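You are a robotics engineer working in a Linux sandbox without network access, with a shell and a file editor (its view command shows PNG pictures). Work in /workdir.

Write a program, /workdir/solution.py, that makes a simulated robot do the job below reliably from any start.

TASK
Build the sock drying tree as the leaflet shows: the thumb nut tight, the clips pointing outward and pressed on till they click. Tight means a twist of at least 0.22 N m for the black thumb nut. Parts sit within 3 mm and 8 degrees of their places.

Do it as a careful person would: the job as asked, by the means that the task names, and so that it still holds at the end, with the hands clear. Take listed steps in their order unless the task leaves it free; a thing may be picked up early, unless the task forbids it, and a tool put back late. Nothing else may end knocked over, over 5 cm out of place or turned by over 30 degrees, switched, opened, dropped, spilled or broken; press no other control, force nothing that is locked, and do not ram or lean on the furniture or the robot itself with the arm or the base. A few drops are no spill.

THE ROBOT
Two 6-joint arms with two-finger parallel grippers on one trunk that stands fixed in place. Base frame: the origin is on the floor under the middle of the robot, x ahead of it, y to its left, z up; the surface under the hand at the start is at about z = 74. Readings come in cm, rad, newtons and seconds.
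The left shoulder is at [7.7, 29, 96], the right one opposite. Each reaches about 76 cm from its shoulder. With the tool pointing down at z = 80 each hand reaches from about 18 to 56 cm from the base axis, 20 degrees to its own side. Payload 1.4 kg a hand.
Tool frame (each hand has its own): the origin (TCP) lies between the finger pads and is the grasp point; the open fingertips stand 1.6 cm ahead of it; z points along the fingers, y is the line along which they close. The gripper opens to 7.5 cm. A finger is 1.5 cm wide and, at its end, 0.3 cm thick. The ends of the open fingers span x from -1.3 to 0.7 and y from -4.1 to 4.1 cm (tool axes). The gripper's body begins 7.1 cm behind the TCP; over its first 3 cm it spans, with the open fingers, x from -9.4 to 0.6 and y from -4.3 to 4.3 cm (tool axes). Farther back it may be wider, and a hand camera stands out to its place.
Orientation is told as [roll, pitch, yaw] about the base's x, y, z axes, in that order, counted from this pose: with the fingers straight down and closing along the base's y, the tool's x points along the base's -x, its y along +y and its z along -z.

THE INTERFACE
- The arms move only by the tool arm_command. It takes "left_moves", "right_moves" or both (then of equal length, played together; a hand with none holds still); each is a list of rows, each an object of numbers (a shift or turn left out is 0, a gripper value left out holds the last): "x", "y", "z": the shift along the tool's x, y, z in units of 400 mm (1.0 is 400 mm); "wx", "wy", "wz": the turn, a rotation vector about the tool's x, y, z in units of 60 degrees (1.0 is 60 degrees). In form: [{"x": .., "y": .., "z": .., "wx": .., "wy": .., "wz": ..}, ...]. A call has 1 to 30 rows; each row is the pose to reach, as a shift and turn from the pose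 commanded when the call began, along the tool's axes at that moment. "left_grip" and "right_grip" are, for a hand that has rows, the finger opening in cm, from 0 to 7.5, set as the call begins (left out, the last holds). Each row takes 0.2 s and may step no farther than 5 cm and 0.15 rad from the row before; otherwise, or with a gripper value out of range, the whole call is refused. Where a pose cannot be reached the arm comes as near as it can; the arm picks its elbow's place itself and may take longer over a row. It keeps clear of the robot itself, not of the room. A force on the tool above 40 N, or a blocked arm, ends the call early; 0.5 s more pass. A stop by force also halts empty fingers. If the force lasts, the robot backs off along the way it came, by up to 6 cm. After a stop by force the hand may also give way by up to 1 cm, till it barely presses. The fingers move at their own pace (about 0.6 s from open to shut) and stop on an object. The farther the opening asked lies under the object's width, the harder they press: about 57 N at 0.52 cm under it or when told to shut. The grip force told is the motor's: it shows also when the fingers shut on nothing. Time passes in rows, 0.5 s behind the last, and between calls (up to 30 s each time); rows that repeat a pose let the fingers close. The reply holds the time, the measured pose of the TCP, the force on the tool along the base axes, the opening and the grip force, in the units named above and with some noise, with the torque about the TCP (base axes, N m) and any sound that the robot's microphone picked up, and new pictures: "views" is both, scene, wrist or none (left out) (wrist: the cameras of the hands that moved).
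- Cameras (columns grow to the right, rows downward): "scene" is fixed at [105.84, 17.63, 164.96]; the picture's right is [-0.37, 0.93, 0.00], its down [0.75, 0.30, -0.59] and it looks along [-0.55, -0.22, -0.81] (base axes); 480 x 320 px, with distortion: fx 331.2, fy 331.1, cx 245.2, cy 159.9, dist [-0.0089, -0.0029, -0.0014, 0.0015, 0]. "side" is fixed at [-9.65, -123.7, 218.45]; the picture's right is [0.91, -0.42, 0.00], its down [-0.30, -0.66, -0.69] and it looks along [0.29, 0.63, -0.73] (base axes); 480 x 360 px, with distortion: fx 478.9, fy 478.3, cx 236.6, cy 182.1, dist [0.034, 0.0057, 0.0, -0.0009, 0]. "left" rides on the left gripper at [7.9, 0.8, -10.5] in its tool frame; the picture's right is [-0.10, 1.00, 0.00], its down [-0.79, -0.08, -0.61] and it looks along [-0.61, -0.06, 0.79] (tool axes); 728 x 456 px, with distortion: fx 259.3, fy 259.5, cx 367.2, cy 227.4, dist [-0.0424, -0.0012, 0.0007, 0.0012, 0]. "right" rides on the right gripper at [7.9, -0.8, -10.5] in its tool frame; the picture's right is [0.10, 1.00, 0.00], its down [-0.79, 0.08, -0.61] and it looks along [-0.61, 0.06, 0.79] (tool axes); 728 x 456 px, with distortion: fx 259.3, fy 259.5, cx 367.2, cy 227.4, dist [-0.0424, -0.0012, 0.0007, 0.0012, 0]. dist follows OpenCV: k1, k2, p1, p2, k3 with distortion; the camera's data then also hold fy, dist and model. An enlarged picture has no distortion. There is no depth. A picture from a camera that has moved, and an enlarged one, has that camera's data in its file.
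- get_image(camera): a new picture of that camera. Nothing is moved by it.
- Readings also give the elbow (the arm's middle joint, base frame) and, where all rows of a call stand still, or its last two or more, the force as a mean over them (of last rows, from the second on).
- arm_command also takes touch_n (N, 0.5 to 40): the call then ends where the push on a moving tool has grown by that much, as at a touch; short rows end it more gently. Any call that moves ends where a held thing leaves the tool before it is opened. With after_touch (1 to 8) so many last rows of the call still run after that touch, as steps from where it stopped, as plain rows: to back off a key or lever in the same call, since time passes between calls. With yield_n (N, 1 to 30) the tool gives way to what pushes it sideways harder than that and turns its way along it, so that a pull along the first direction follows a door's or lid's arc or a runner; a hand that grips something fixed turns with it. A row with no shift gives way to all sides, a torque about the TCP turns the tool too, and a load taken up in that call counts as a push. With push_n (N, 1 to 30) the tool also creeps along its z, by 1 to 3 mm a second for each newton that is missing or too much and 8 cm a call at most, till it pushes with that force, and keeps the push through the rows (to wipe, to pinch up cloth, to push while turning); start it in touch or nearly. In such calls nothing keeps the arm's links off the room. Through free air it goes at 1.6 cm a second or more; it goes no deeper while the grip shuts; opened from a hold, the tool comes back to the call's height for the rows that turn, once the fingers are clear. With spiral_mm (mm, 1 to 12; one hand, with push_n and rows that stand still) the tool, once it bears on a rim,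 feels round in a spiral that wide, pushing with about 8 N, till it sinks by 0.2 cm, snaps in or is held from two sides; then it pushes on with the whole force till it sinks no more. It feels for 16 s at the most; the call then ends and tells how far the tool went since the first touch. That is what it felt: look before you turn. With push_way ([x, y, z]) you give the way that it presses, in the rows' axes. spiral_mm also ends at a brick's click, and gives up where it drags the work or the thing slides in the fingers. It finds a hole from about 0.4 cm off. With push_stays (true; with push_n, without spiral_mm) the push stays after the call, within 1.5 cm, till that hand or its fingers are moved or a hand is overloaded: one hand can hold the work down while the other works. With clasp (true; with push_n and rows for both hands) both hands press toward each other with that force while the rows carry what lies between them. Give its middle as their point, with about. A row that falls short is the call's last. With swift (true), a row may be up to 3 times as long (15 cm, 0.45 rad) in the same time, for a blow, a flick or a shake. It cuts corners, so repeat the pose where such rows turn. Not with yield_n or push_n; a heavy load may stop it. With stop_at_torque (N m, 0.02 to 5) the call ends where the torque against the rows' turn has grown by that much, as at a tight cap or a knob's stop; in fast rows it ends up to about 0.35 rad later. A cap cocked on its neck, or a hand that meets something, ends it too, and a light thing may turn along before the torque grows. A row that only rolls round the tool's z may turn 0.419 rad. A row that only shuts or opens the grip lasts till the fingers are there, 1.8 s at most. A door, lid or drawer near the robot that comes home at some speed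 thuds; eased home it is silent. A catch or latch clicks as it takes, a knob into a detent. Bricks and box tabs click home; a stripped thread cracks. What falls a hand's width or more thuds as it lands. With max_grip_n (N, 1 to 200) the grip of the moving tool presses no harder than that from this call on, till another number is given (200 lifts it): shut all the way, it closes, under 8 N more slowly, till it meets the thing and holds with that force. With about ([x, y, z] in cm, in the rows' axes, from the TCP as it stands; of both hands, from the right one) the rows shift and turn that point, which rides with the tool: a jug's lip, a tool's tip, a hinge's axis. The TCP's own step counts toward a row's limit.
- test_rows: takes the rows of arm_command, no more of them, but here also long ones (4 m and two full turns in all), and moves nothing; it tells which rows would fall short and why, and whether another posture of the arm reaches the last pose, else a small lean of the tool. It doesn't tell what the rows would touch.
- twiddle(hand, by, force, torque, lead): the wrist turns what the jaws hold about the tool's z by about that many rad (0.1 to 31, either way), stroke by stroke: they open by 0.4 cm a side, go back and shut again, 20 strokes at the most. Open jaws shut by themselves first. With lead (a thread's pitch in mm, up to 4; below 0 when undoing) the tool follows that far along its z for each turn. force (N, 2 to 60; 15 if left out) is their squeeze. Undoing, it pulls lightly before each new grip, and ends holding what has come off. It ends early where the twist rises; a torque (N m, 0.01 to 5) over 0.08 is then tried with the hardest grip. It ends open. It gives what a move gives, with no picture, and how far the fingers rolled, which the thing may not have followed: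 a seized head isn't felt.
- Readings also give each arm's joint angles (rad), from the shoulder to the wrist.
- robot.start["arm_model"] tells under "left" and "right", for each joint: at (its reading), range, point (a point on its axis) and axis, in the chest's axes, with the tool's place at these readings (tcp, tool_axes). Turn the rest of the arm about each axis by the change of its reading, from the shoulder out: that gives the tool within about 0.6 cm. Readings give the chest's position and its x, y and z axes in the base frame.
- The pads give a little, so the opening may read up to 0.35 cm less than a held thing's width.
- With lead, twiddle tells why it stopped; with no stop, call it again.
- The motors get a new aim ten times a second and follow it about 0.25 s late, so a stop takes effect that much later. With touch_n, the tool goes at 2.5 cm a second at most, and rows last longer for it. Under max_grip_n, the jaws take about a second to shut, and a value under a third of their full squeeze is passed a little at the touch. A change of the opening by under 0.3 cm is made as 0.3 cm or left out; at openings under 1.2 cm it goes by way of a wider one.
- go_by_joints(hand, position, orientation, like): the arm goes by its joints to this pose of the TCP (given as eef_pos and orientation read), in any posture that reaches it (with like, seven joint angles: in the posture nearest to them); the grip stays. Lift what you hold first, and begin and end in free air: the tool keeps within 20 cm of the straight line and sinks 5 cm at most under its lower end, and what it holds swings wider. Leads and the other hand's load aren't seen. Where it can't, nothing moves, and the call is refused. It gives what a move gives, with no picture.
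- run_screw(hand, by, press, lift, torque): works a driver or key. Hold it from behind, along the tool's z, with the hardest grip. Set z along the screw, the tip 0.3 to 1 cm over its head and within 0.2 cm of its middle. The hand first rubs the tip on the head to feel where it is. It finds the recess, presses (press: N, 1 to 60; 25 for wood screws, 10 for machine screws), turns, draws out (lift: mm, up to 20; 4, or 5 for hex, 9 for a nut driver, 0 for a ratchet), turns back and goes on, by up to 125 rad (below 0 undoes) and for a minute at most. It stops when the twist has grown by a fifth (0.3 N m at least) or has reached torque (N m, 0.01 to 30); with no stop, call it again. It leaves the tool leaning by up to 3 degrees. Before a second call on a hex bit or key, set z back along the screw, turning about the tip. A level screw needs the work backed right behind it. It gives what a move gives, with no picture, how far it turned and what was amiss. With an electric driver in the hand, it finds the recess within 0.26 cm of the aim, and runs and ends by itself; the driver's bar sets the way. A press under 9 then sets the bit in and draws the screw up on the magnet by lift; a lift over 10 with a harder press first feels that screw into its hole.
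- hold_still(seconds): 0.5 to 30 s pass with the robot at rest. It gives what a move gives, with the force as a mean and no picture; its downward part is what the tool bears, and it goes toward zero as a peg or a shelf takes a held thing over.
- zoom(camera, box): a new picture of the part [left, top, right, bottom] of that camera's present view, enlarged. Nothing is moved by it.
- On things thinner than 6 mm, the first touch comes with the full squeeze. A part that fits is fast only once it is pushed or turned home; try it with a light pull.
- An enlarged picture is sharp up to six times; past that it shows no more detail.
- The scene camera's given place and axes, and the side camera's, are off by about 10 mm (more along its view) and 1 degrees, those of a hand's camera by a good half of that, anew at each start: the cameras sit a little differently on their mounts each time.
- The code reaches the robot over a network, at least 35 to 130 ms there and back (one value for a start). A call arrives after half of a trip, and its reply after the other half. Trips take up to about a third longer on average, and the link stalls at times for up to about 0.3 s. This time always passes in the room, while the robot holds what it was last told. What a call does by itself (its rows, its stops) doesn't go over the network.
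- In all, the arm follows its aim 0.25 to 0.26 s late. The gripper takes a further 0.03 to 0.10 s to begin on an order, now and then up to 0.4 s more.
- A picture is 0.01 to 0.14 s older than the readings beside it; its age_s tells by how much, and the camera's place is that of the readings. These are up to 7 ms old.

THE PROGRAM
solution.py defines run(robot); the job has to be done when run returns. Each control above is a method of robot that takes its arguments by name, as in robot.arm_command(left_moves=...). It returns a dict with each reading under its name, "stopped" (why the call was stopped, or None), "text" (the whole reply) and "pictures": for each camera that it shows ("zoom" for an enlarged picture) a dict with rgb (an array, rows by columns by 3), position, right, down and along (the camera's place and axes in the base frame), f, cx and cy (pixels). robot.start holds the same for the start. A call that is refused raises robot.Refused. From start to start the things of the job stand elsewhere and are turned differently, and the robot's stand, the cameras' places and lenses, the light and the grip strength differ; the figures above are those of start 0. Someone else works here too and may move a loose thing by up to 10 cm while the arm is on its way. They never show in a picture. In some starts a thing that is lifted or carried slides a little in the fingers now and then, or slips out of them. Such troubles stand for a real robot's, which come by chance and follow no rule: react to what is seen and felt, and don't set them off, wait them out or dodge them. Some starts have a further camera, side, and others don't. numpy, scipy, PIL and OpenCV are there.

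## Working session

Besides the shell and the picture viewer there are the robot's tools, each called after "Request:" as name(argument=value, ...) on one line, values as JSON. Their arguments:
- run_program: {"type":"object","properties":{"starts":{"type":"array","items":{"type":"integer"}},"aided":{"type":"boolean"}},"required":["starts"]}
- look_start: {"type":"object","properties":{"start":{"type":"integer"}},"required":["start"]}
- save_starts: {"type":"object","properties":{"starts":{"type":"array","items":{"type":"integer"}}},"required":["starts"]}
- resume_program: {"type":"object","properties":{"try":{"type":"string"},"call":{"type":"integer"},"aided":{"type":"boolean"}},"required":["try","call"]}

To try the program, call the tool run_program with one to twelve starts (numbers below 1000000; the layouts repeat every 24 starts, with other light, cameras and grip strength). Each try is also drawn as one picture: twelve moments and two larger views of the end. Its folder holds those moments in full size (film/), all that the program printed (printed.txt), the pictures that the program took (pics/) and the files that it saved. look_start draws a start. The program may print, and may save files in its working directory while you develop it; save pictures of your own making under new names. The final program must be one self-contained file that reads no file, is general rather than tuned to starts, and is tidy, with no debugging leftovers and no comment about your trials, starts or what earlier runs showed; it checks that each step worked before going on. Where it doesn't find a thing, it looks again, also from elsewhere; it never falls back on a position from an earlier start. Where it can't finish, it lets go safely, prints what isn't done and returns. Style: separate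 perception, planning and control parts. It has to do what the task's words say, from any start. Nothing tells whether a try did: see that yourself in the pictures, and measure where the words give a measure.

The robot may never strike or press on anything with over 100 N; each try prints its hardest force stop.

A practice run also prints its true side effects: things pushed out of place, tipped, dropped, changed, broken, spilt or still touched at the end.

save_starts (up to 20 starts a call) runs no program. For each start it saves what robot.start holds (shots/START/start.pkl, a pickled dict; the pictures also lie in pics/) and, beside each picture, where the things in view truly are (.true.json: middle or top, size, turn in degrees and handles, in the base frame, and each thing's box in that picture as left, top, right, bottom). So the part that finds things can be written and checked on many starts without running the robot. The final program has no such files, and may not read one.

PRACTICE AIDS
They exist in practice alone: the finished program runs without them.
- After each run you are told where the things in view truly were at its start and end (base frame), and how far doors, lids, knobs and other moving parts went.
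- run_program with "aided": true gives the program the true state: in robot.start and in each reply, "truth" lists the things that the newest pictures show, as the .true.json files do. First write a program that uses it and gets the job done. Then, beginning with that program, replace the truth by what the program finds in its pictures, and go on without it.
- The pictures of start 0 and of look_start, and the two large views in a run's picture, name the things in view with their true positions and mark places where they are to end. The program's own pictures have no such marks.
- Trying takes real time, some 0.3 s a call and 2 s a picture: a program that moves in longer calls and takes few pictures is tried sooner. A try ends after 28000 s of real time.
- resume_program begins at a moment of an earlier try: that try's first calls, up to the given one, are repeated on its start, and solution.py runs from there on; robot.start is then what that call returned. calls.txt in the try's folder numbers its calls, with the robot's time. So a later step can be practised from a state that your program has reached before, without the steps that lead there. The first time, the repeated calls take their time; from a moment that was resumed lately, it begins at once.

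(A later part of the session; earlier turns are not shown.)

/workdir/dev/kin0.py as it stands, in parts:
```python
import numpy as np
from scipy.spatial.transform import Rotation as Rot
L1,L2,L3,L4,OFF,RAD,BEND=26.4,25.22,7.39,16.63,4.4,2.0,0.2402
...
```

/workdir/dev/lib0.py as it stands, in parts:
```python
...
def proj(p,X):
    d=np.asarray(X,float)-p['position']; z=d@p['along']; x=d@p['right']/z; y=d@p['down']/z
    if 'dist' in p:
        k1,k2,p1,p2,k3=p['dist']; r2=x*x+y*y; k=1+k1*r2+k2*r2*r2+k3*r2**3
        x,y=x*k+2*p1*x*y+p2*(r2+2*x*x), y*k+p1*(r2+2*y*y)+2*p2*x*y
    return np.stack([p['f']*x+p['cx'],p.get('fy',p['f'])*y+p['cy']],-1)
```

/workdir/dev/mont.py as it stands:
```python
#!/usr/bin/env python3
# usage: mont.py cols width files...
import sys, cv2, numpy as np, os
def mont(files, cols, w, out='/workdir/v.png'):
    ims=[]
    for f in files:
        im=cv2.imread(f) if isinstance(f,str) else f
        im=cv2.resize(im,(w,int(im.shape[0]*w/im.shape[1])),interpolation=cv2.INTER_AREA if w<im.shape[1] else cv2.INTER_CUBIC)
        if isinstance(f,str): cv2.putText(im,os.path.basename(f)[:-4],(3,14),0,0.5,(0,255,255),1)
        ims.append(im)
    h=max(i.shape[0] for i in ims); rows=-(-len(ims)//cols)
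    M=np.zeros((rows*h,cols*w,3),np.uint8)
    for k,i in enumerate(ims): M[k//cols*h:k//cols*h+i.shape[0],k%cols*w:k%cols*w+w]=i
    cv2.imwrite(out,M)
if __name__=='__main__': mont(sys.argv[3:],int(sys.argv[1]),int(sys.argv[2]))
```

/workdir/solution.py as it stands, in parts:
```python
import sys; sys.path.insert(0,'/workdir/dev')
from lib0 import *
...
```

View /workdir/v.png

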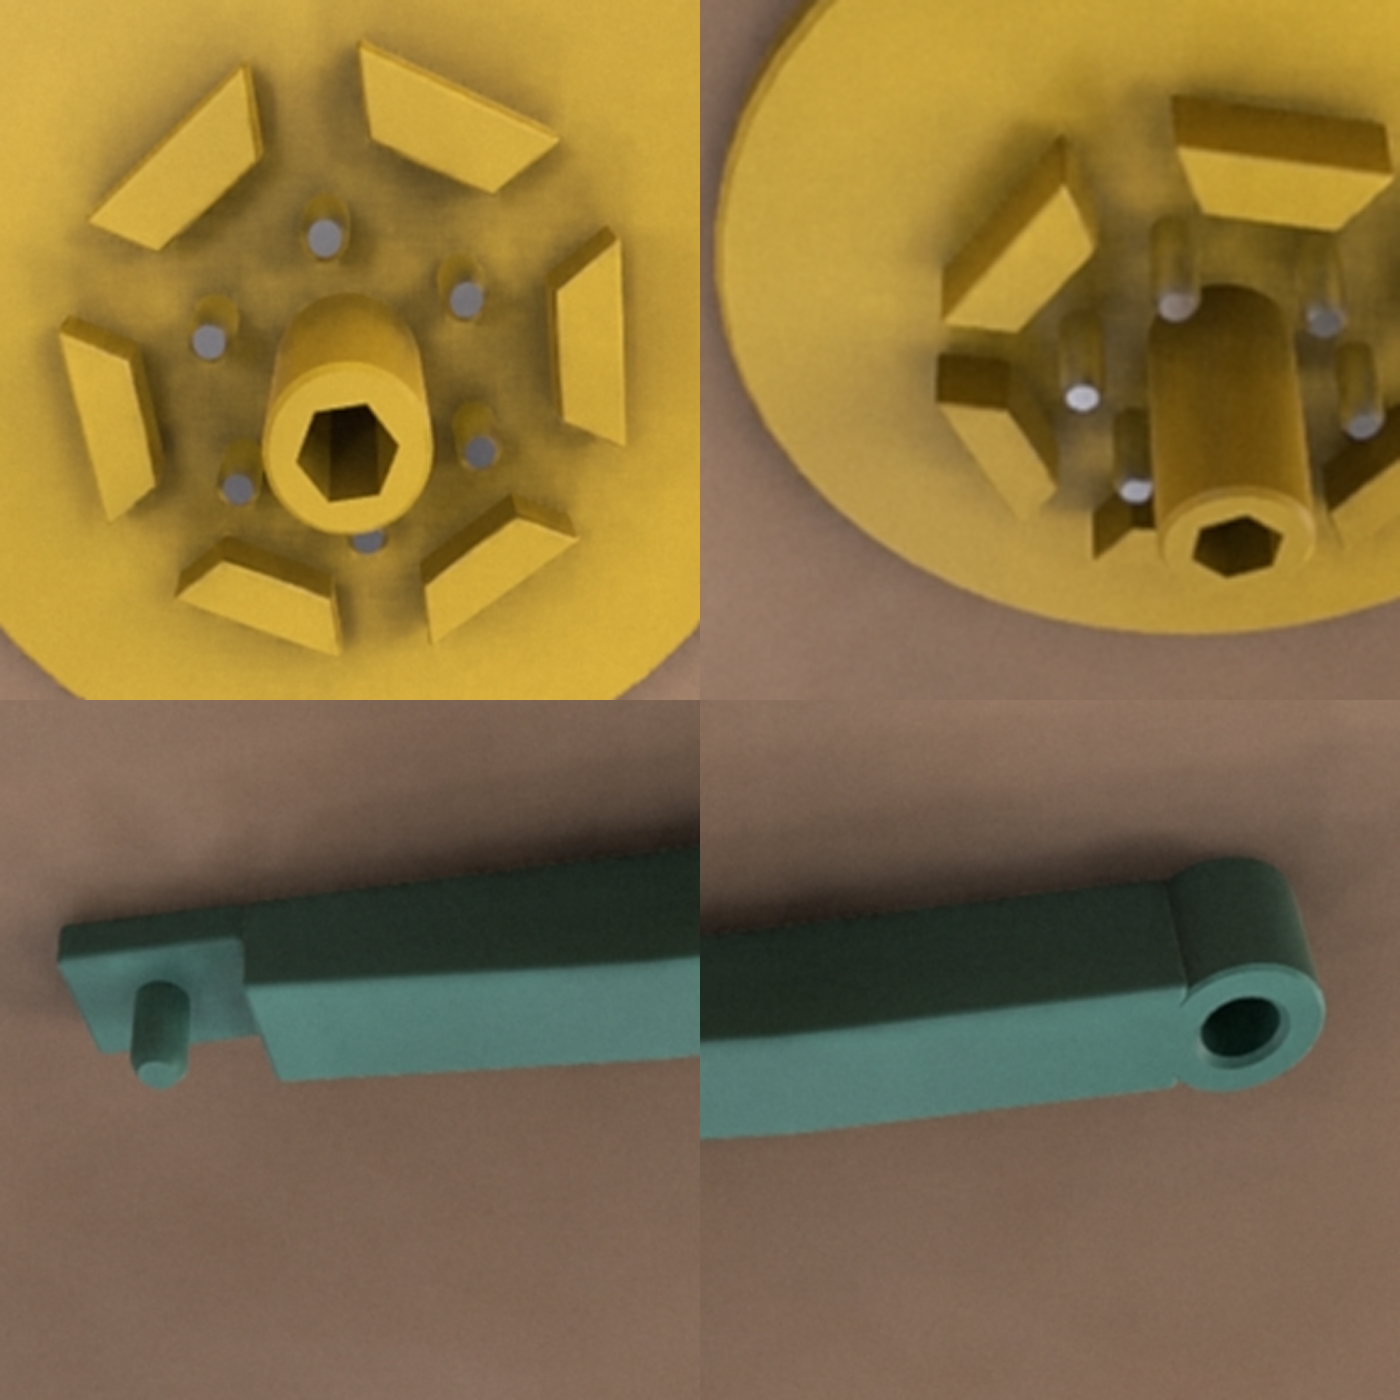

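```bash
mkdir -p /workdir/src; cd /workdir; cat > src/a_geom.py <<'EOF'
import math
from dataclasses import dataclass, field

import cv2
import numpy as np
from scipy.spatial.transform import Rotation

# ======================================================================================
# Geometry. Lengths are in cm, angles in rad, poses are 4 x 4 matrices.
# ======================================================================================

DEG = math.pi / 180
UP = np.array([0.0, 0.0, 1.0])


def pose(position=(0, 0, 0), turn=(0, 0, 0)):
    """A pose from a position and a rotation vector."""
    T = np.eye(4)
    T[:3, :3] = cv2.Rodrigues(np.array(turn, float))[0]
    T[:3, 3] = position
    return T


def upright(position, yaw=0.0):
    return pose(position, (0, 0, yaw))


def inverse(T):
    out = np.eye(4)
    out[:3, :3] = T[:3, :3].T
    out[:3, 3] = -T[:3, :3].T @ T[:3, 3]
    return out


def apply(T, points):
    return np.asarray(points, float) @ T[:3, :3].T + T[:3, 3]


def shifted(T, shift):
    out = T.copy()
    out[:3, 3] += shift
    return out


def turn_of(T):
    return Rotation.from_matrix(T[:3, :3]).as_rotvec()


def between(A, B):
    """Shift and turn, along the parent's axes, that lead from pose A to pose B."""
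    return np.r_[B[:3, 3] - A[:3, 3], turn_of(B[:3, :3] @ A[:3, :3].T)]


def nudged(T, step):
    """The pose after a shift and a turn about its own origin, along the parent's axes."""
    out = pose(T[:3, 3] + step[:3], step[3:])
    out[:3, :3] = out[:3, :3] @ T[:3, :3]
    return out


def yaw_of(T):
    return math.atan2(T[1, 0] - T[0, 1], T[0, 0] + T[1, 1])


def tilt_of(T):
    return math.acos(min(1.0, max(-1.0, T[2, 2])))


def wrap(angle, period=2 * math.pi):
    return (angle + period / 2) % period - period / 2


def heading(angle):
    return np.array([math.cos(angle), math.sin(angle), 0.0])


def norm(v):
    return float(np.linalg.norm(v))


EOF
cat > src/b_shape.py <<'EOF'
# ======================================================================================
# Shapes: the edges that a camera sees of a thing, and the solids that hide what is behind
# ======================================================================================

class Shape:
    def __init__(self, colour, spacing):
        self.colour, self.spacing = colour, spacing
        self.points, self.tangents = np.zeros((0, 3)), np.zeros((0, 3))
        self.flanks = np.zeros((0, 5))      # x, y, z, radius, slope: outlines of round faces
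        self.cylinders = np.zeros((0, 5))   # x, y, radius, bottom, top
        self.hulls = []                     # face equations of convex solids

    def _add(self, points, tangents):
        self.points = np.vstack([self.points, points])
        self.tangents = np.vstack([self.tangents, tangents])

    def _shares(self, length, least=1):
        count = max(least, round(length / self.spacing))
        return (np.arange(count) + 0.5) / count

    def line(self, a, b):
        a, span = np.array(a, float), np.subtract(b, a)
        shares = self._shares(norm(span))
        self._add(a + shares[:, None] * span, np.tile(span / norm(span), (len(shares), 1)))

    def path(self, corners, closed=False):
        for k in range(0 if closed else 1, len(corners)):
            self.line(corners[k - 1], corners[k])

    def ring(self, radius, z, at=(0, 0), span=(0, 2 * math.pi)):
        width = span[1] - span[0]
        angle = span[0] + width * self._shares(radius * width, 10)
        c, s, zero = np.cos(angle), np.sin(angle), np.zeros_like(angle)
        self._add(np.c_[at[0] + radius * c, at[1] + radius * s, z + zero], np.c_[-s, c, zero])

    def flank(self, radius, z0, z1, at=(0, 0), top_radius=None):
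        slope = 0.0 if top_radius is None else (top_radius - radius) / (z1 - z0)
        rows = [(*at, z0 + h, radius + slope * h, slope) for h in self._shares(z1 - z0) * (z1 - z0)]
        self.flanks = np.vstack([self.flanks, rows])

    def cylinder(self, radius, z0, z1, at=(0, 0)):
        self.cylinders = np.vstack([self.cylinders, (*at, radius, z0, z1)])

    def rod(self, radius, z0, z1, at=(0, 0)):
        self.flank(radius, z0, z1, at)
        self.cylinder(radius, z0, z1, at)

    def hull(self, corners):
        self.hulls.append(np.unique(ConvexHull(corners).equations.round(6), axis=0))

    def prism(self, outline, z0, z1):
        self.hull([(x, y, z) for x, y in outline for z in (z0, z1)])

    def edges(self, eye):
        """Points and tangents of all edges and outlines for a camera at `eye`."""
        x, y, z, radius, slope = self.flanks.T
        away = np.hypot(eye[0] - x, eye[1] - y) + 1e-9
        spread = np.arccos(np.clip((radius + slope * (eye[2] - z)) / away, -1, 1))
        points, tangents = [self.points], [self.tangents]
        for side in (1, -1):
            angle = np.arctan2(eye[1] - y, eye[0] - x) + side * spread
            c, s = np.cos(angle), np.sin(angle)
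            points.append(np.c_[x + radius * c, y + radius * s, z])
            tangents.append(np.c_[slope * c, slope * s, np.ones_like(c)])
        return np.vstack(points), np.vstack(tangents)

    def first_hit(self, eye, targets, grow=0.0):
        """For each ray from `eye` through a target (at 1), where it enters the shape."""
        rays = targets - eye
        rays = np.where(np.abs(rays) < 1e-9, 1e-9, rays)
        first = np.full(len(rays), np.inf)
        for x, y, radius, z0, z1 in self.cylinders:
            offset = eye[:2] - (x, y)
            a, b = (rays[:, :2] ** 2).sum(1), rays[:, :2] @ offset
            square = b * b - a * (offset @ offset - (radius + grow) ** 2)
            root = np.sqrt(np.maximum(square, 0))
            t0, t1 = (z0 - grow - eye[2]) / rays[:, 2], (z1 + grow - eye[2]) / rays[:, 2]
            enter = np.maximum((-b - root) / a, np.minimum(t0, t1))
            leave = np.minimum((-b + root) / a, np.maximum(t0, t1))
            first = np.where((square > 0) & (enter < leave) & (leave > 0), np.minimum(first, enter), first)
        for faces in self.hulls:
            rate = rays @ faces[:, :3].T
            t = -(faces[:, :3] @ eye + faces[:, 3] - grow) / np.where(rate == 0, 1e-12, rate)
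            enter = np.where(rate < 0, t, -np.inf).max(1)
            leave = np.where(rate >= 0, t, np.inf).min(1)
            first = np.where((enter < leave) & (leave > 0), np.minimum(first, enter), first)
        return first


def hexagon(across_flats, z):
    return [across_flats / math.sqrt(3) * heading((30 + 60 * k) * DEG) + z * UP for k in range(6)]


EOF
sed -i 's/^from scipy.spatial.transform import Rotation/from scipy.spatial import ConvexHull\nfrom scipy.spatial.transform import Rotation/' src/a_geom.py
cat > dev/pmodels.py <<'EOF'
# parametric models for dimension fitting
exec(open('/workdir/src/a_geom.py').read()); exec(open('/workdir/src/b_shape.py').read())
class PShape(Shape):
    counts=None
    def __init__(s,c,sp,counts=None):
        super().__init__(c,sp); s.given=counts; s.counts=[]
    def _shares(s,length,least=1):
        n=s.given[len(s.counts)] if s.given else max(least,round(length/s.spacing))
        s.counts.append(n); return (np.arange(n)+.5)/n
    def hull(s,c):
        if not s.given: super().hull(c)
def hub(p,c=None):
    s=PShape('yellow',0.3,c)
    s.ring(6.6,p['t']); s.ring(6.6,p['tb']); s.rod(6.6,p['tb'],p['t']); s.cylinder(6.5,0,p['f'])
    s.rod(p['rs'],p['f'],p['hs']); s.ring(p['rs'],p['hs']); s.path(hexagon(p['af'],p['h']),True)
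    for k in range(6):
        Y=upright((0,0,0),(30+60*k)*DEG)
        o=[(p['b0'],-p['w0']),(p['b1'],-p['w1']),(p['b1'],p['w1']),(p['b0'],p['w0'])]
        top=apply(Y,[(x,y,p['hb']) for x,y in o]); s.path(top,True); s.prism(top[:,:2],p['f'],p['hb'])
        s.path(apply(Y,[(x,y,p['f']) for x,y in o]),True)
        at=p['rp']*heading(60*k*DEG)[:2]; s.ring(p['pr'],p['hp'],at); s.cylinder(p['pr'],p['f'],p['hp'],at)
    return s
HUB=dict(t=.5,tb=.05,f=.6,rs=1.0,hs=4.1,h=4.2,af=1.05,b0=3.0,b1=3.8,w0=.85,w1=1.35,hb=1.5,rp=1.9,pr=.2,hp=1.9)
def arm(p,c=None):
    s=PShape('green',0.12,c); w=p['w']; a=math.asin(w/p['re'])
    s.ring(p['re'],p['he'],span=(a,2*np.pi-a)); s.ring(p['re'],0,span=(a,2*np.pi-a)); s.rod(p['re'],0,p['he']); s.ring(p['rh'],p['hh'])
    prof=[(p['x0'],p['z0']),(3,p['z1']),(4.4,p['z2']),(5.8,p['z3']),(p['x1'],p['z4'])]
    L=10-p['re']
    for y in (w,-w):
        s.path([(x,y,z) for x,z in prof]); s.line((p['x0'],y,0),(L,y,0)); s.path([(p['x1'],y,p['z4']),(p['x1'],y,p['zl']),(L,y,p['zl']),(L,y,0)])
    for x,z in [(p['x1'],p['z4']),(L,p['zl']),(L,0)]: s.line((x,w,z),(x,-w,z))
    for (x0,z0),(x1,z1) in zip(prof,prof[1:]): s.hull([(x,y,z) for y in (w,-w) for x,z in ((x0,0),(x0,z0),(x1,z1),(x1,0))])
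    s.prism([(p['x1']-.1,w),(L,w),(L,-w),(p['x1']-.1,-w)],0,p['zl'])
    s.rod(p['rp'],p['zl'],p['zp']-.08,(p['xp'],0)); s.ring(p['rt'],p['zp'],(p['xp'],0))
    return s
ARM=dict(w=.6,re=.7,he=1.2,rh=.31,hh=1.15,x0=.5,z0=1.2,z1=1.25,z2=1.35,z3=1.35,z4=1.1,x1=7.9,zl=.4,rp=.22,zp=1.3,xp=8.6,rt=.17)
def clip(p,c=None):
    s=PShape('orange',0.08,c); h=1.2; L=5.7-p['re']
    s.ring(p['re'],p['he'],span=(.9,2*np.pi-.9)); s.ring(p['re'],0,span=(.9,2*np.pi-.9)); s.rod(p['re'],0,p['he']); s.ring(p['rh'],p['hh'])
    o=[(p['x0'],p['w0']),(p['x1'],p['w1']),(L,p['w2'])]; o=o+[(x,-y) for x,y in o[::-1]]
    for z in (0,p['h']): s.path([(x,y,z) for x,y in o])
    for x,y in o[1:-1]: s.line((x,y,0),(x,y,p['h']))
    s.prism(o,0,p['h'])
    for g in (1,-1):
        s.line((p['s0'],g*p['sw'],p['h']),(2.2,g*p['sw'],p['h']))
        s.path([(p['xd']-p['d']+.1,g*.1,p['h']),(p['xd'],g*p['d'],p['h']),(p['xd']+p['d']-.06,g*.06,p['h'])])
    s.line((p['s0'],p['sw'],p['h']),(p['s0'],-p['sw'],p['h']))
    return s
CLIP=dict(re=.62,he=1.2,h=1.2,rh=.27,hh=1.15,x0=.45,w0=.55,x1=3.5,w1=.7,w2=.3,s0=.6,sw=.08,xd=3.0,d=.3)
def blue(p,c=None):
    s=PShape('blue',0.15,c)
    s.ring(2.8,0); s.ring(2.8,p['t']); s.rod(2.8,0,p['t']); s.rod(p['ro'],p['t'],p['h']); s.ring(p['ro'],p['h']); s.ring(p['ri'],p['h']); s.ring(p['ro'],p['t'])
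    return s
BLUE=dict(t=.4,ro=1.45,ri=1.03,h=2.4)
def drip(p,c=None):
    s=PShape('white',0.3,c)
    s.ring(6.15,p['hr']); s.ring(p['rr'],p['hr']); s.ring(p['rb'],0); s.ring(p['rf'],p['f']); s.cylinder(p['rb'],0,p['f'])
    for k in range(24):
        a=[k*15*DEG,(k+1)*15*DEG]
        s.hull([r*heading(t)+z*UP for t in a for r,z in ((6.15,p['hr']),(p['rr'],p['hr']),(p['rb'],0),(p['rf'],0))])
    s.rod(p['ro'],p['f'],p['h']); s.ring(p['ro'],p['h']); s.ring(p['ri'],p['h']); s.ring(p['ro'],p['f'])
    return s
DRIP=dict(hr=1.4,rr=5.85,rb=6.0,rf=5.7,f=.3,ro=1.35,ri=.78,h=3.0)
EOF
cat > dev/fit0.py <<'EOF'
import sys,pickle; sys.path.insert(0,'/workdir/dev')
from pmodels import *
from scipy.ndimage import gaussian_filter1d
from scipy.optimize import least_squares
class View:
    def __init__(s,p):
        s.rgb=p['rgb']; s.f=np.array([p['f'],p.get('fy',p['f'])]); s.c=np.array([p['cx'],p['cy']]); s.dist=p.get('dist')
        s.T=np.eye(4); u,_,vt=np.linalg.svd(np.c_[p['right'],p['down'],p['along']]); s.T[:3,:3]=u@vt; s.T[:3,3]=p['position']
        s.img=s.rgb.astype(np.float32); s.hsv=cv2.cvtColor(cv2.GaussianBlur(s.img,(0,0),.8)/255,cv2.COLOR_RGB2HSV)
    def px(s,X):
        x=X[:,0]/X[:,2]; y=X[:,1]/X[:,2]
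        if s.dist is not None:
            k1,k2,p1,p2,k3=s.dist; r2=x*x+y*y; k=1+k1*r2+k2*r2*r2
            x,y=x*k+2*p1*x*y+p2*(r2+2*x*x), y*k+p1*(r2+2*y*y)+2*p2*x*y
        return np.c_[x,y]*s.f+s.c
    def mask(s,c):
        h,sa,v=s.hsv.transpose(2,0,1)
        m={'yellow':(h>36)&(h<65)&(sa>.5),'green':(h>100)&(h<190)&(sa>.15),'blue':(h>200)&(h<260)&(sa>.35),'orange':(h<30)&(sa>.6),'white':(sa<.15)&(v>.35),'dark':v<.22,'grey':(sa<.15)&(v<.5)}[c]
        return m.astype(np.float32)
def samples(v,sh,T):
    eye=inverse(T)[:3,3]; P,D=sh.edges(eye)
    vis=sh.first_hit(eye,P,-0.012)>1
    X=apply(T,P); u=v.px(X); t=v.px(apply(T,P+.01*D))-u; ln=np.linalg.norm(t,axis=1)+1e-12; t/=ln[:,None]; n=np.c_[-t[:,1],t[:,0]]
    H,W=v.rgb.shape[:2]; vis&=(u[:,0]>4)&(u[:,0]<W-5)&(u[:,1]>4)&(u[:,1]<H-5)&(ln>.003*v.f[0]/X[:,2])
    side=np.cross(P-eye,D); side/=np.linalg.norm(side,axis=1)[:,None]
    side*=np.sign(((v.px(apply(T,P+.01*side))-u)*n).sum(1))[:,None]
    a=np.isinf(sh.first_hit(eye,P+.04*side)); b=np.isinf(sh.first_hit(eye,P-.04*side))
    out=a.astype(int)-b
    return np.nonzero(vis)[0],P,u,n,out
def prof(img,u,n,R):
    k=np.arange(-R,R+1,.5); t=np.c_[n[:,1],-n[:,0]]; o=0
    for j in (-1.5,0,1.5):
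        q=(u[:,None]+j*t[:,None]+k[None,:,None]*n[:,None]).astype(np.float32)
        o=o+cv2.remap(img,q[...,0],q[...,1],cv2.INTER_LINEAR,borderMode=cv2.BORDER_REPLICATE)/3
    return k,o
def measure(v,sh,T,R,mode):
    i,P,u,n,out=samples(v,sh,T)
    if mode=='mask':
        i=i[out[i]!=0]; k,p=prof(v.mask(sh.colour),u[i],n[i],R+3); g=-gaussian_filter1d(p,3,axis=1,order=1)*out[i][:,None]*1000; thr=20
    else:
        k,p=prof(v.img,u[i],n[i],R+3); g=np.linalg.norm(gaussian_filter1d(p,1.6,axis=1,order=1),axis=2)*2; thr=4
    pk=np.zeros_like(g); pk[:,1:-1]=np.where((g[:,1:-1]>=g[:,:-2])&(g[:,1:-1]>g[:,2:]),g[:,1:-1],0)
    sc=pk*np.exp(-.5*(k/R*1.3)**2)*(np.abs(k)<=R); j=sc.argmax(1).clip(1,len(k)-2); r=np.arange(len(i))
    a,b,c=g[r,j-1],g[r,j],g[r,j+1]; d=k[j]+.25*(a-c)/np.minimum(a-2*b+c,-1e-6); ok=(sc[r,j]>0)&(b>thr)
    i,d=i[ok],d[ok]
    return i,u[i]+d[:,None]*n[i],n[i],np.minimum(b[ok]/12,1),ok.mean()
def resid(v,sh,T,m):
    P,_=sh.edges(inverse(T)[:3,3]); return ((v.px(apply(T,P[m[0]]))-m[1])*m[2]).sum(1)*m[3]
def fit(v,sh,T,sched=(('mask',30),('mask',15),('mask',8),('mask',4),('e',4),('e',3),('e',2),('e',2)),T0=None,sig=(2,2,2,.1,.1,.1)):
    T0=T if T0 is None else T0
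    for mode,R in sched:
        m=measure(v,sh,T,R,mode); sc=max(.4,R/5)
        for it in range(3):
            r=resid(v,sh,T,m); J=np.array([(resid(v,sh,nudged(T,e*1e-4),m)-r)/1e-4 for e in np.eye(6)]).T
            w=1/(1+(r/sc)**2)/(sc*4)**2; L=np.diag(1/np.array(sig)**2)
            T=nudged(T,-np.linalg.solve(J.T@(w[:,None]*J)+L,J.T@(w*r)+L@between(T0,T)))
    return T,m,r
def centre(v,sh,T):
    for _ in range(2):
        i,P,u,n,out=samples(v,sh,T); M=np.zeros(v.rgb.shape[:2],np.uint8); cv2.fillConvexPoly(M,cv2.convexHull(v.px(apply(T,P)).astype(np.int32)),1)
        c0=np.argwhere(M).mean(0)[::-1]; nl,lab,st,cen=cv2.connectedComponentsWithStats(v.mask(sh.colour).astype(np.uint8))
        k=1+np.argmin([np.linalg.norm(cen[j]-c0)+(1e3 if st[j,4]<.25*M.sum() else 0) for j in range(1,nl)])
        d=(cen[k]-c0)/v.f; T=pose((0,0,0),(-d[1],d[0],0))@T
    return T
def draw(v,sh,T,S=2,im=None):
    i,P,u,n,out=samples(v,sh,T)
    if im is None: im=cv2.resize(v.rgb[:,:,::-1],None,fx=S,fy=S,interpolation=cv2.INTER_CUBIC)
    for j in i: cv2.circle(im,tuple(np.round(((u[j]+.5)*S-.5)*8).astype(int).tolist()),8,(255,0,255) if out[j] else (255,255,0),-1,cv2.LINE_AA,3)
    return im
def joint(views,Ts,fn,p,fixed=(),iters=6,Rs=(6,5,4,3,2,2)):
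    keys=[k for k in p if k not in fixed]; p=dict(p); p0=dict(p)
    for R in Rs:
        sh=fn(p); ms=[measure(v,sh,T,R,'e') for v,T in zip(views,Ts)]; sc=max(.4,R/5)
        for it in range(3):
            s0=fn(p,sh.counts); ds=[fn({**p,k:p[k]+1e-4},sh.counts) for k in keys]; n=len(keys)+6*len(Ts); A=np.eye(n)*1e-2; b=np.zeros(n); rs=[]
            A[:len(keys),:len(keys)]+=np.eye(len(keys))*300
            for a,(v,T,m) in enumerate(zip(views,Ts,ms)):
                r=resid(v,s0,T,m); J=np.zeros((len(r),n)); rs.append(r)
                for j,d in enumerate(ds): J[:,j]=(resid(v,d,T,m)-r)/1e-4
                for j,e in enumerate(np.eye(6)): J[:,len(keys)+6*a+j]=(resid(v,s0,nudged(T,e*1e-4),m)-r)/1e-4
                w=1/(1+(r/sc)**2); A+=J.T@(w[:,None]*J); b+=J.T@(w*r)
            x=-np.linalg.solve(A,b)
            for j,k in enumerate(keys): p[k]+=x[j]
            Ts=[nudged(T,x[len(keys)+6*a:][:6]) for a,T in enumerate(Ts)]
    print({k:round(float(x),3) for k,x in p.items()},'med',[round(float(np.median(np.abs(r))),2) for r in rs])
    return Ts,p
def load(n):
    p,s=pickle.load(open(n+'.pkl','rb')); v=View(p); v.state=s; return v
EOF
cat > dev/t_hub.py <<'EOF'
from fit0 import *
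from mont import mont
D='/workdir/runs/006_start0/'
ks=[0,1,2,3,4,5,6,7,9,10,11]
vs=[load(D+'hub%d'%k) for k in ks]; sh=hub(HUB); Ts=[]
for v in vs:
    T=centre(v,sh,inverse(v.T)@upright((39.9,33.2,74),-117*DEG)); T,m,r=fit(v,sh,T,sched=(('mask',30),('mask',15),('mask',8),('mask',4)),sig=(1,1,1,.03,.03,.03))
    best=max(range(0,60,3),key=lambda a:(lambda m:m[3].sum())(measure(v,sh,T@upright((0,0,0),a*DEG),2,'e')))
    best=wrap(best,60); print(best,end=' ')
    T,m,r=fit(v,sh,T@upright((0,0,0),best*DEG),sched=(('e',6),('e',4),('e',3))); Ts.append(T)
Ts,p=joint(vs,Ts,hub,HUB); Ts,p=joint(vs,Ts,hub,p,Rs=(3,2,2))
pickle.dump((Ts,p),open('/workdir/dev/hubfit.pkl','wb'))
for v,T in zip(vs,Ts):
    W=v.T@T; print(W[:3,3].round(2),np.degrees(turn_of(W@upright((0,0,0),117*DEG))).round(2),v.state['left_joint angles'])
mont([draw(vs[k],hub(p),Ts[k])[50:750,380:1100] for k in (0,5,6,9)],2,720)
EOF
cd dev; python3 t_hub.py
```

```text
0.0 0.0 0.0 -3.0 -3.0 0.0 0.0 -3.0 0.0 0.0 -3.0 {'t': 0.489, 'tb': 0.009, 'f': 0.602, 'rs': 1.003, 'hs': 4.091, 'h': 4.201, 'af': 1.049, 'b0': 2.785, 'b1': 3.608, 'w0': 0.808, 'w1': 1.293, 'hb': 1.561, 'rp': 1.903, 'pr': 0.2, 'hp': 1.897} med [0.16, 0.12, 0.15, 0.15, 0.15, 0.18, 0.15, 0.18, 0.12, 0.14, 0.16]
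{'t': 0.489, 'tb': 0.009, 'f': 0.602, 'rs': 1.003, 'hs': 4.091, 'h': 4.201, 'af': 1.049, 'b0': 2.785, 'b1': 3.608, 'w0': 0.808, 'w1': 1.293, 'hb': 1.561, 'rp': 1.903, 'pr': 0.2, 'hp': 1.897} med [0.16, 0.12, 0.15, 0.15, 0.15, 0.18, 0.15, 0.18, 0.12, 0.14, 0.16]
[40.42 33.77 73.89] [ 0.45 -1.03  0.21] [-0.075, 0.668, 0.0, 1.48, 0.99, 1.567, -0.075]
[39.97 33.99 74.  ] [ 0.35 -1.    0.34] [-0.265, 0.588, 0.0, 1.648, 0.922, 1.569, 0.775]
[39.74 33.86 74.13] [ 0.34 -1.24  0.36] [-0.34, 0.389, 0.0, 1.951, 0.812, 1.569, 1.485]
[40.65 33.01 74.03] [ 0.36 -1.43 -0.1 ] [0.105, 0.55, 0.0, 1.707, 0.897, 1.573, -0.93]
[40.56 32.69 74.12] [ 0.23 -1.66 -0.12] [0.152, 0.363, 0.0, 1.986, 0.801, 1.571, -1.585]
[40.53 33.87 74.69] [ 0.36 -1.28  0.36] [-0.126, -0.051, 0.0, 2.468, 0.213, 1.499, -0.117]
[40.34 33.44 74.06] [ 0.32 -1.01  0.06] [0.131, 0.702, 0.0, 1.45, 1.031, 1.904, 0.143]
[40.29 33.81 73.79] [ 0.46 -0.86  0.09] [-0.279, 0.77, 0.0, 1.337, 1.129, 1.244, -0.297]
[40.6  33.73 74.01] [ 0.58 -0.96  0.05] [-0.08, 0.543, 0.0, 1.361, 1.257, 1.566, -0.084]
[40.17 33.58 74.5 ] [ 0.09 -1.33  0.17] [0.063, 0.155, 0.0, 2.187, 0.539, 1.911, 0.885]
[40.72 33.63 74.35] [ 0.56 -1.28  0.27] [-0.274, 0.188, 0.0, 2.131, 0.625, 1.183, -1.105]
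```

View /workdir/v.png

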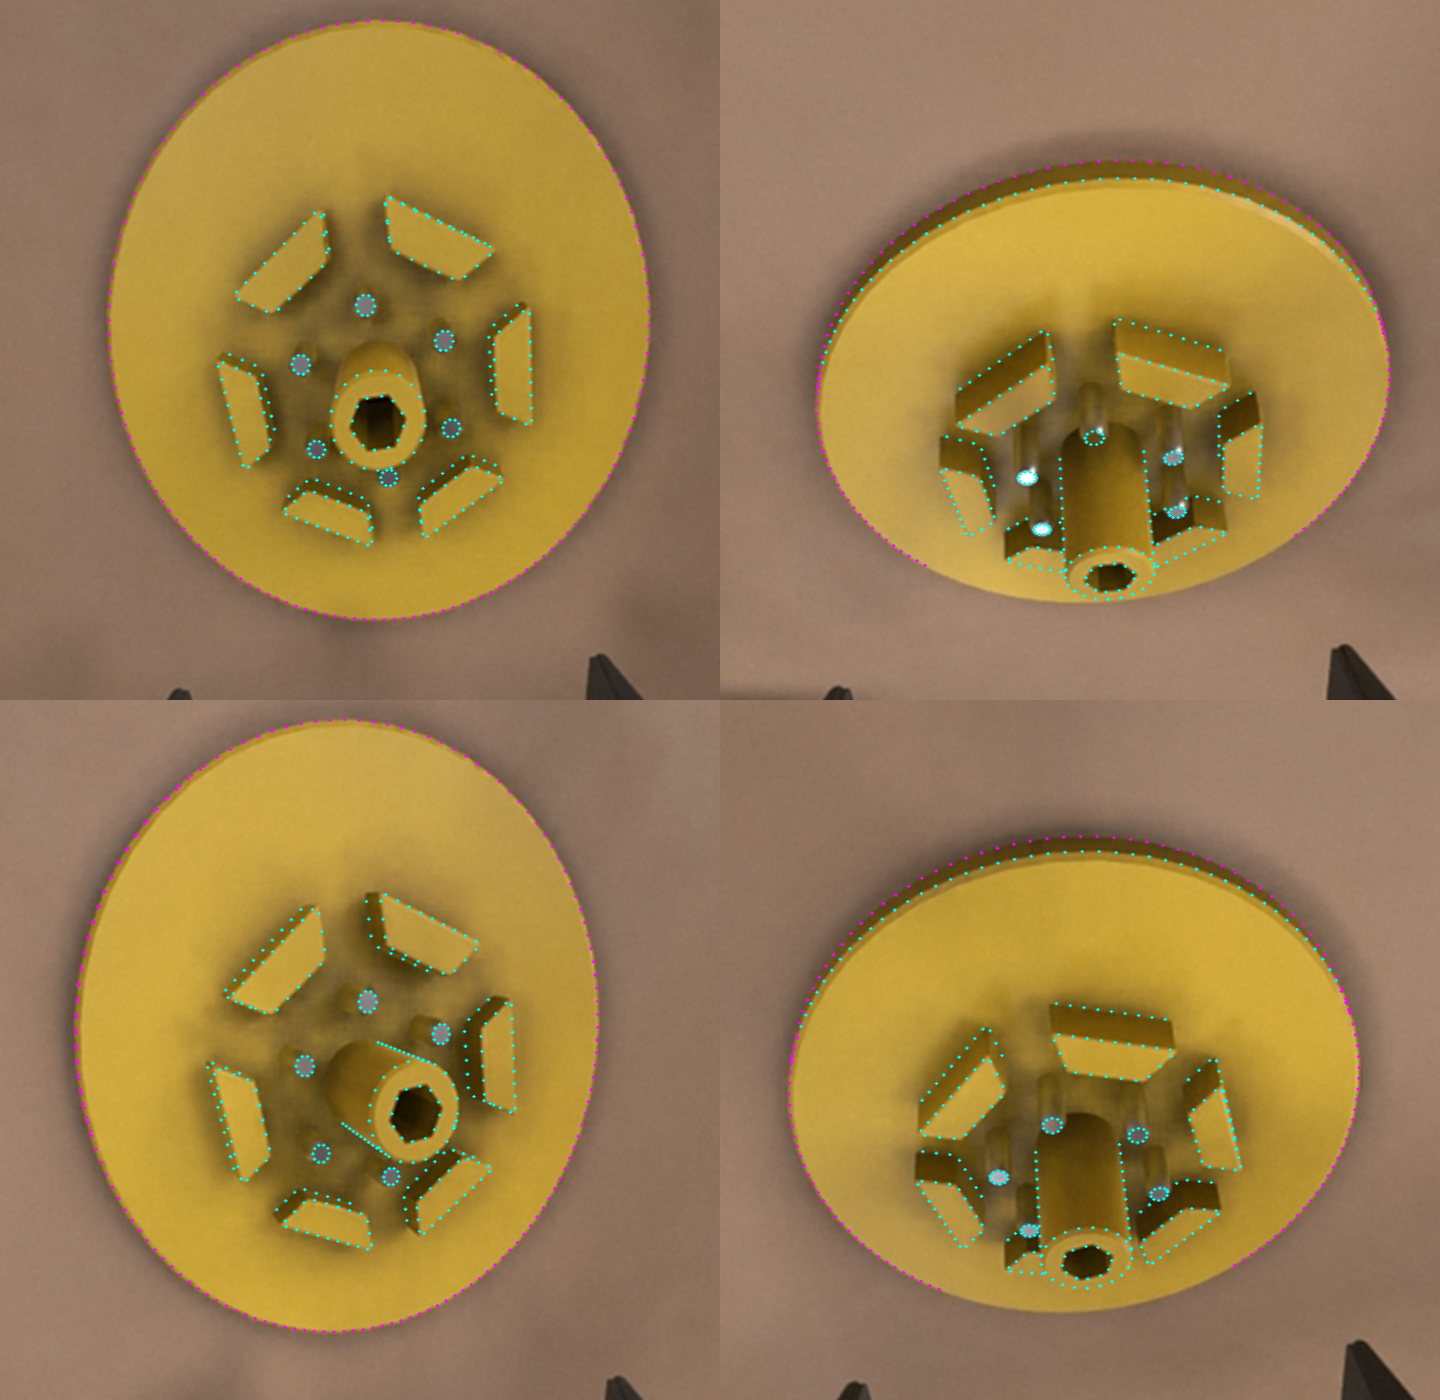

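```bash
cd /workdir/dev; cat > t_parts.py <<'EOF'
from fit0 import *
from mont import mont
D='/workdir/runs/006_start0/'
out=[]
def do(name,ks,fn,p,W,off=0,fixed=()):
    vs=[load(D+name+'%d'%k) for k in ks]; sh=fn(p); Ts=[]
    for v in vs:
        T=centre(v,sh,inverse(v.T)@W@upright((off,0,0))); T,m,r=fit(v,sh,T,sched=(('mask',40),('mask',25),('mask',15),('mask',8),('mask',4)),sig=(1,1,1,.02,.02,.02)); Ts.append(T)
    Ts,p=joint(vs,Ts,fn,p,fixed,Rs=(10,8,6,4,3,2)); Ts,p=joint(vs,Ts,fn,p,fixed,Rs=(3,2,2))
    for v,T in zip(vs,Ts):
        X=v.T@T@upright((-off,0,0)); print(X[:3,3].round(2),np.degrees(between(W,X)[3:]).round(2))
    return [draw(v,fn(p),T) for v,T in zip(vs,Ts)]
a=do('arm',range(4),arm,ARM,upright((30.8,13.9,74),-54*DEG),-4.3)
c=do('clip',range(4),clip,CLIP,upright((34.7,-23.9,74),-8*DEG),-2.2)
b=do('blue',range(3),blue,BLUE,upright((59.6,29.8,74),0))
d=do('drip',(1,2),drip,DRIP,upright((51.2,-53.8,74),0))
mont([a[1],a[3],c[0],c[3],b[1],d[0]],2,900)
EOF
python3 t_parts.py
```

```text
{'w': 0.58, 're': 0.707, 'he': 1.353, 'rh': 0.31, 'hh': 1.15, 'x0': 0.497, 'z0': 1.356, 'z1': 1.36, 'z2': 1.335, 'z3': 1.204, 'z4': 1.027, 'x1': 7.849, 'zl': 0.433, 'rp': 0.249, 'zp': 1.375, 'xp': 8.517, 'rt': 0.168} med [0.18, 0.15, 0.17, 0.11]
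{'w': 0.58, 're': 0.707, 'he': 1.352, 'rh': 0.31, 'hh': 1.15, 'x0': 0.497, 'z0': 1.355, 'z1': 1.36, 'z2': 1.335, 'z3': 1.203, 'z4': 1.027, 'x1': 7.846, 'zl': 0.434, 'rp': 0.249, 'zp': 1.376, 'xp': 8.517, 'rt': 0.168} med [0.18, 0.14, 0.17, 0.11]
[30.96 14.09 74.02] [ 0.01 -2.53 -0.05]
[30.8  13.72 74.44] [-1.3  -1.66 -0.38]
[31.38 13.4  74.31] [-0.44 -0.9   0.34]
[30.7  12.79 74.31] [-1.47 -0.03 -0.01]
{'re': 0.662, 'he': 1.147, 'h': 1.168, 'rh': 0.29, 'hh': 1.119, 'x0': 0.416, 'w0': 0.594, 'x1': 3.646, 'w1': 0.698, 'w2': 0.299, 's0': 0.673, 'sw': 0.1, 'xd': 3.126, 'd': 0.33} med [0.15, 0.13, 0.41, 0.11]
{'re': 0.663, 'he': 1.148, 'h': 1.168, 'rh': 0.29, 'hh': 1.119, 'x0': 0.414, 'w0': 0.592, 'x1': 3.642, 'w1': 0.698, 'w2': 0.299, 's0': 0.673, 'sw': 0.099, 'xd': 3.125, 'd': 0.329} med [0.13, 0.12, 0.38, 0.11]
[ 34.52 -24.53  74.92] [-0.31  2.61 -1.91]
[ 33.54 -23.59  73.92] [ 2.21  2.73 -1.77]
[ 35.59 -23.4   75.21] [ 4.48 -3.96 -1.38]
[ 35.16 -24.09  73.75] [ 0.04  1.37 -2.06]
{'t': 0.446, 'ro': 1.486, 'ri': 1.041, 'h': 2.415} med [8.3, 7.68, 1.38]
{'t': 0.464, 'ro': 1.491, 'ri': 1.041, 'h': 2.416} med [6.61, 4.21, 1.76]
[60.19 30.3  74.47] [   2.08   -1.62 -103.21]
[60.14 30.2  74.59] [ 2.67  2.42 97.17]
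[59.93 30.1  74.45] [  1.18  -1.04 -91.53]
{'hr': 0.955, 'rr': 6.087, 'rb': 6.221, 'rf': 5.594, 'f': 0.228, 'ro': 1.351, 'ri': 0.762, 'h': 2.725} med [0.66, 0.49]
{'hr': 0.928, 'rr': 6.132, 'rb': 6.351, 'rf': 5.683, 'f': 0.126, 'ro': 1.367, 'ri': 0.769, 'h': 2.855} med [0.55, 0.46]
[ 50.14 -52.28  74.53] [ 1.76 -0.22 13.25]
[ 50.   -53.19  75.87] [   3.14    3.61 -123.88]
```

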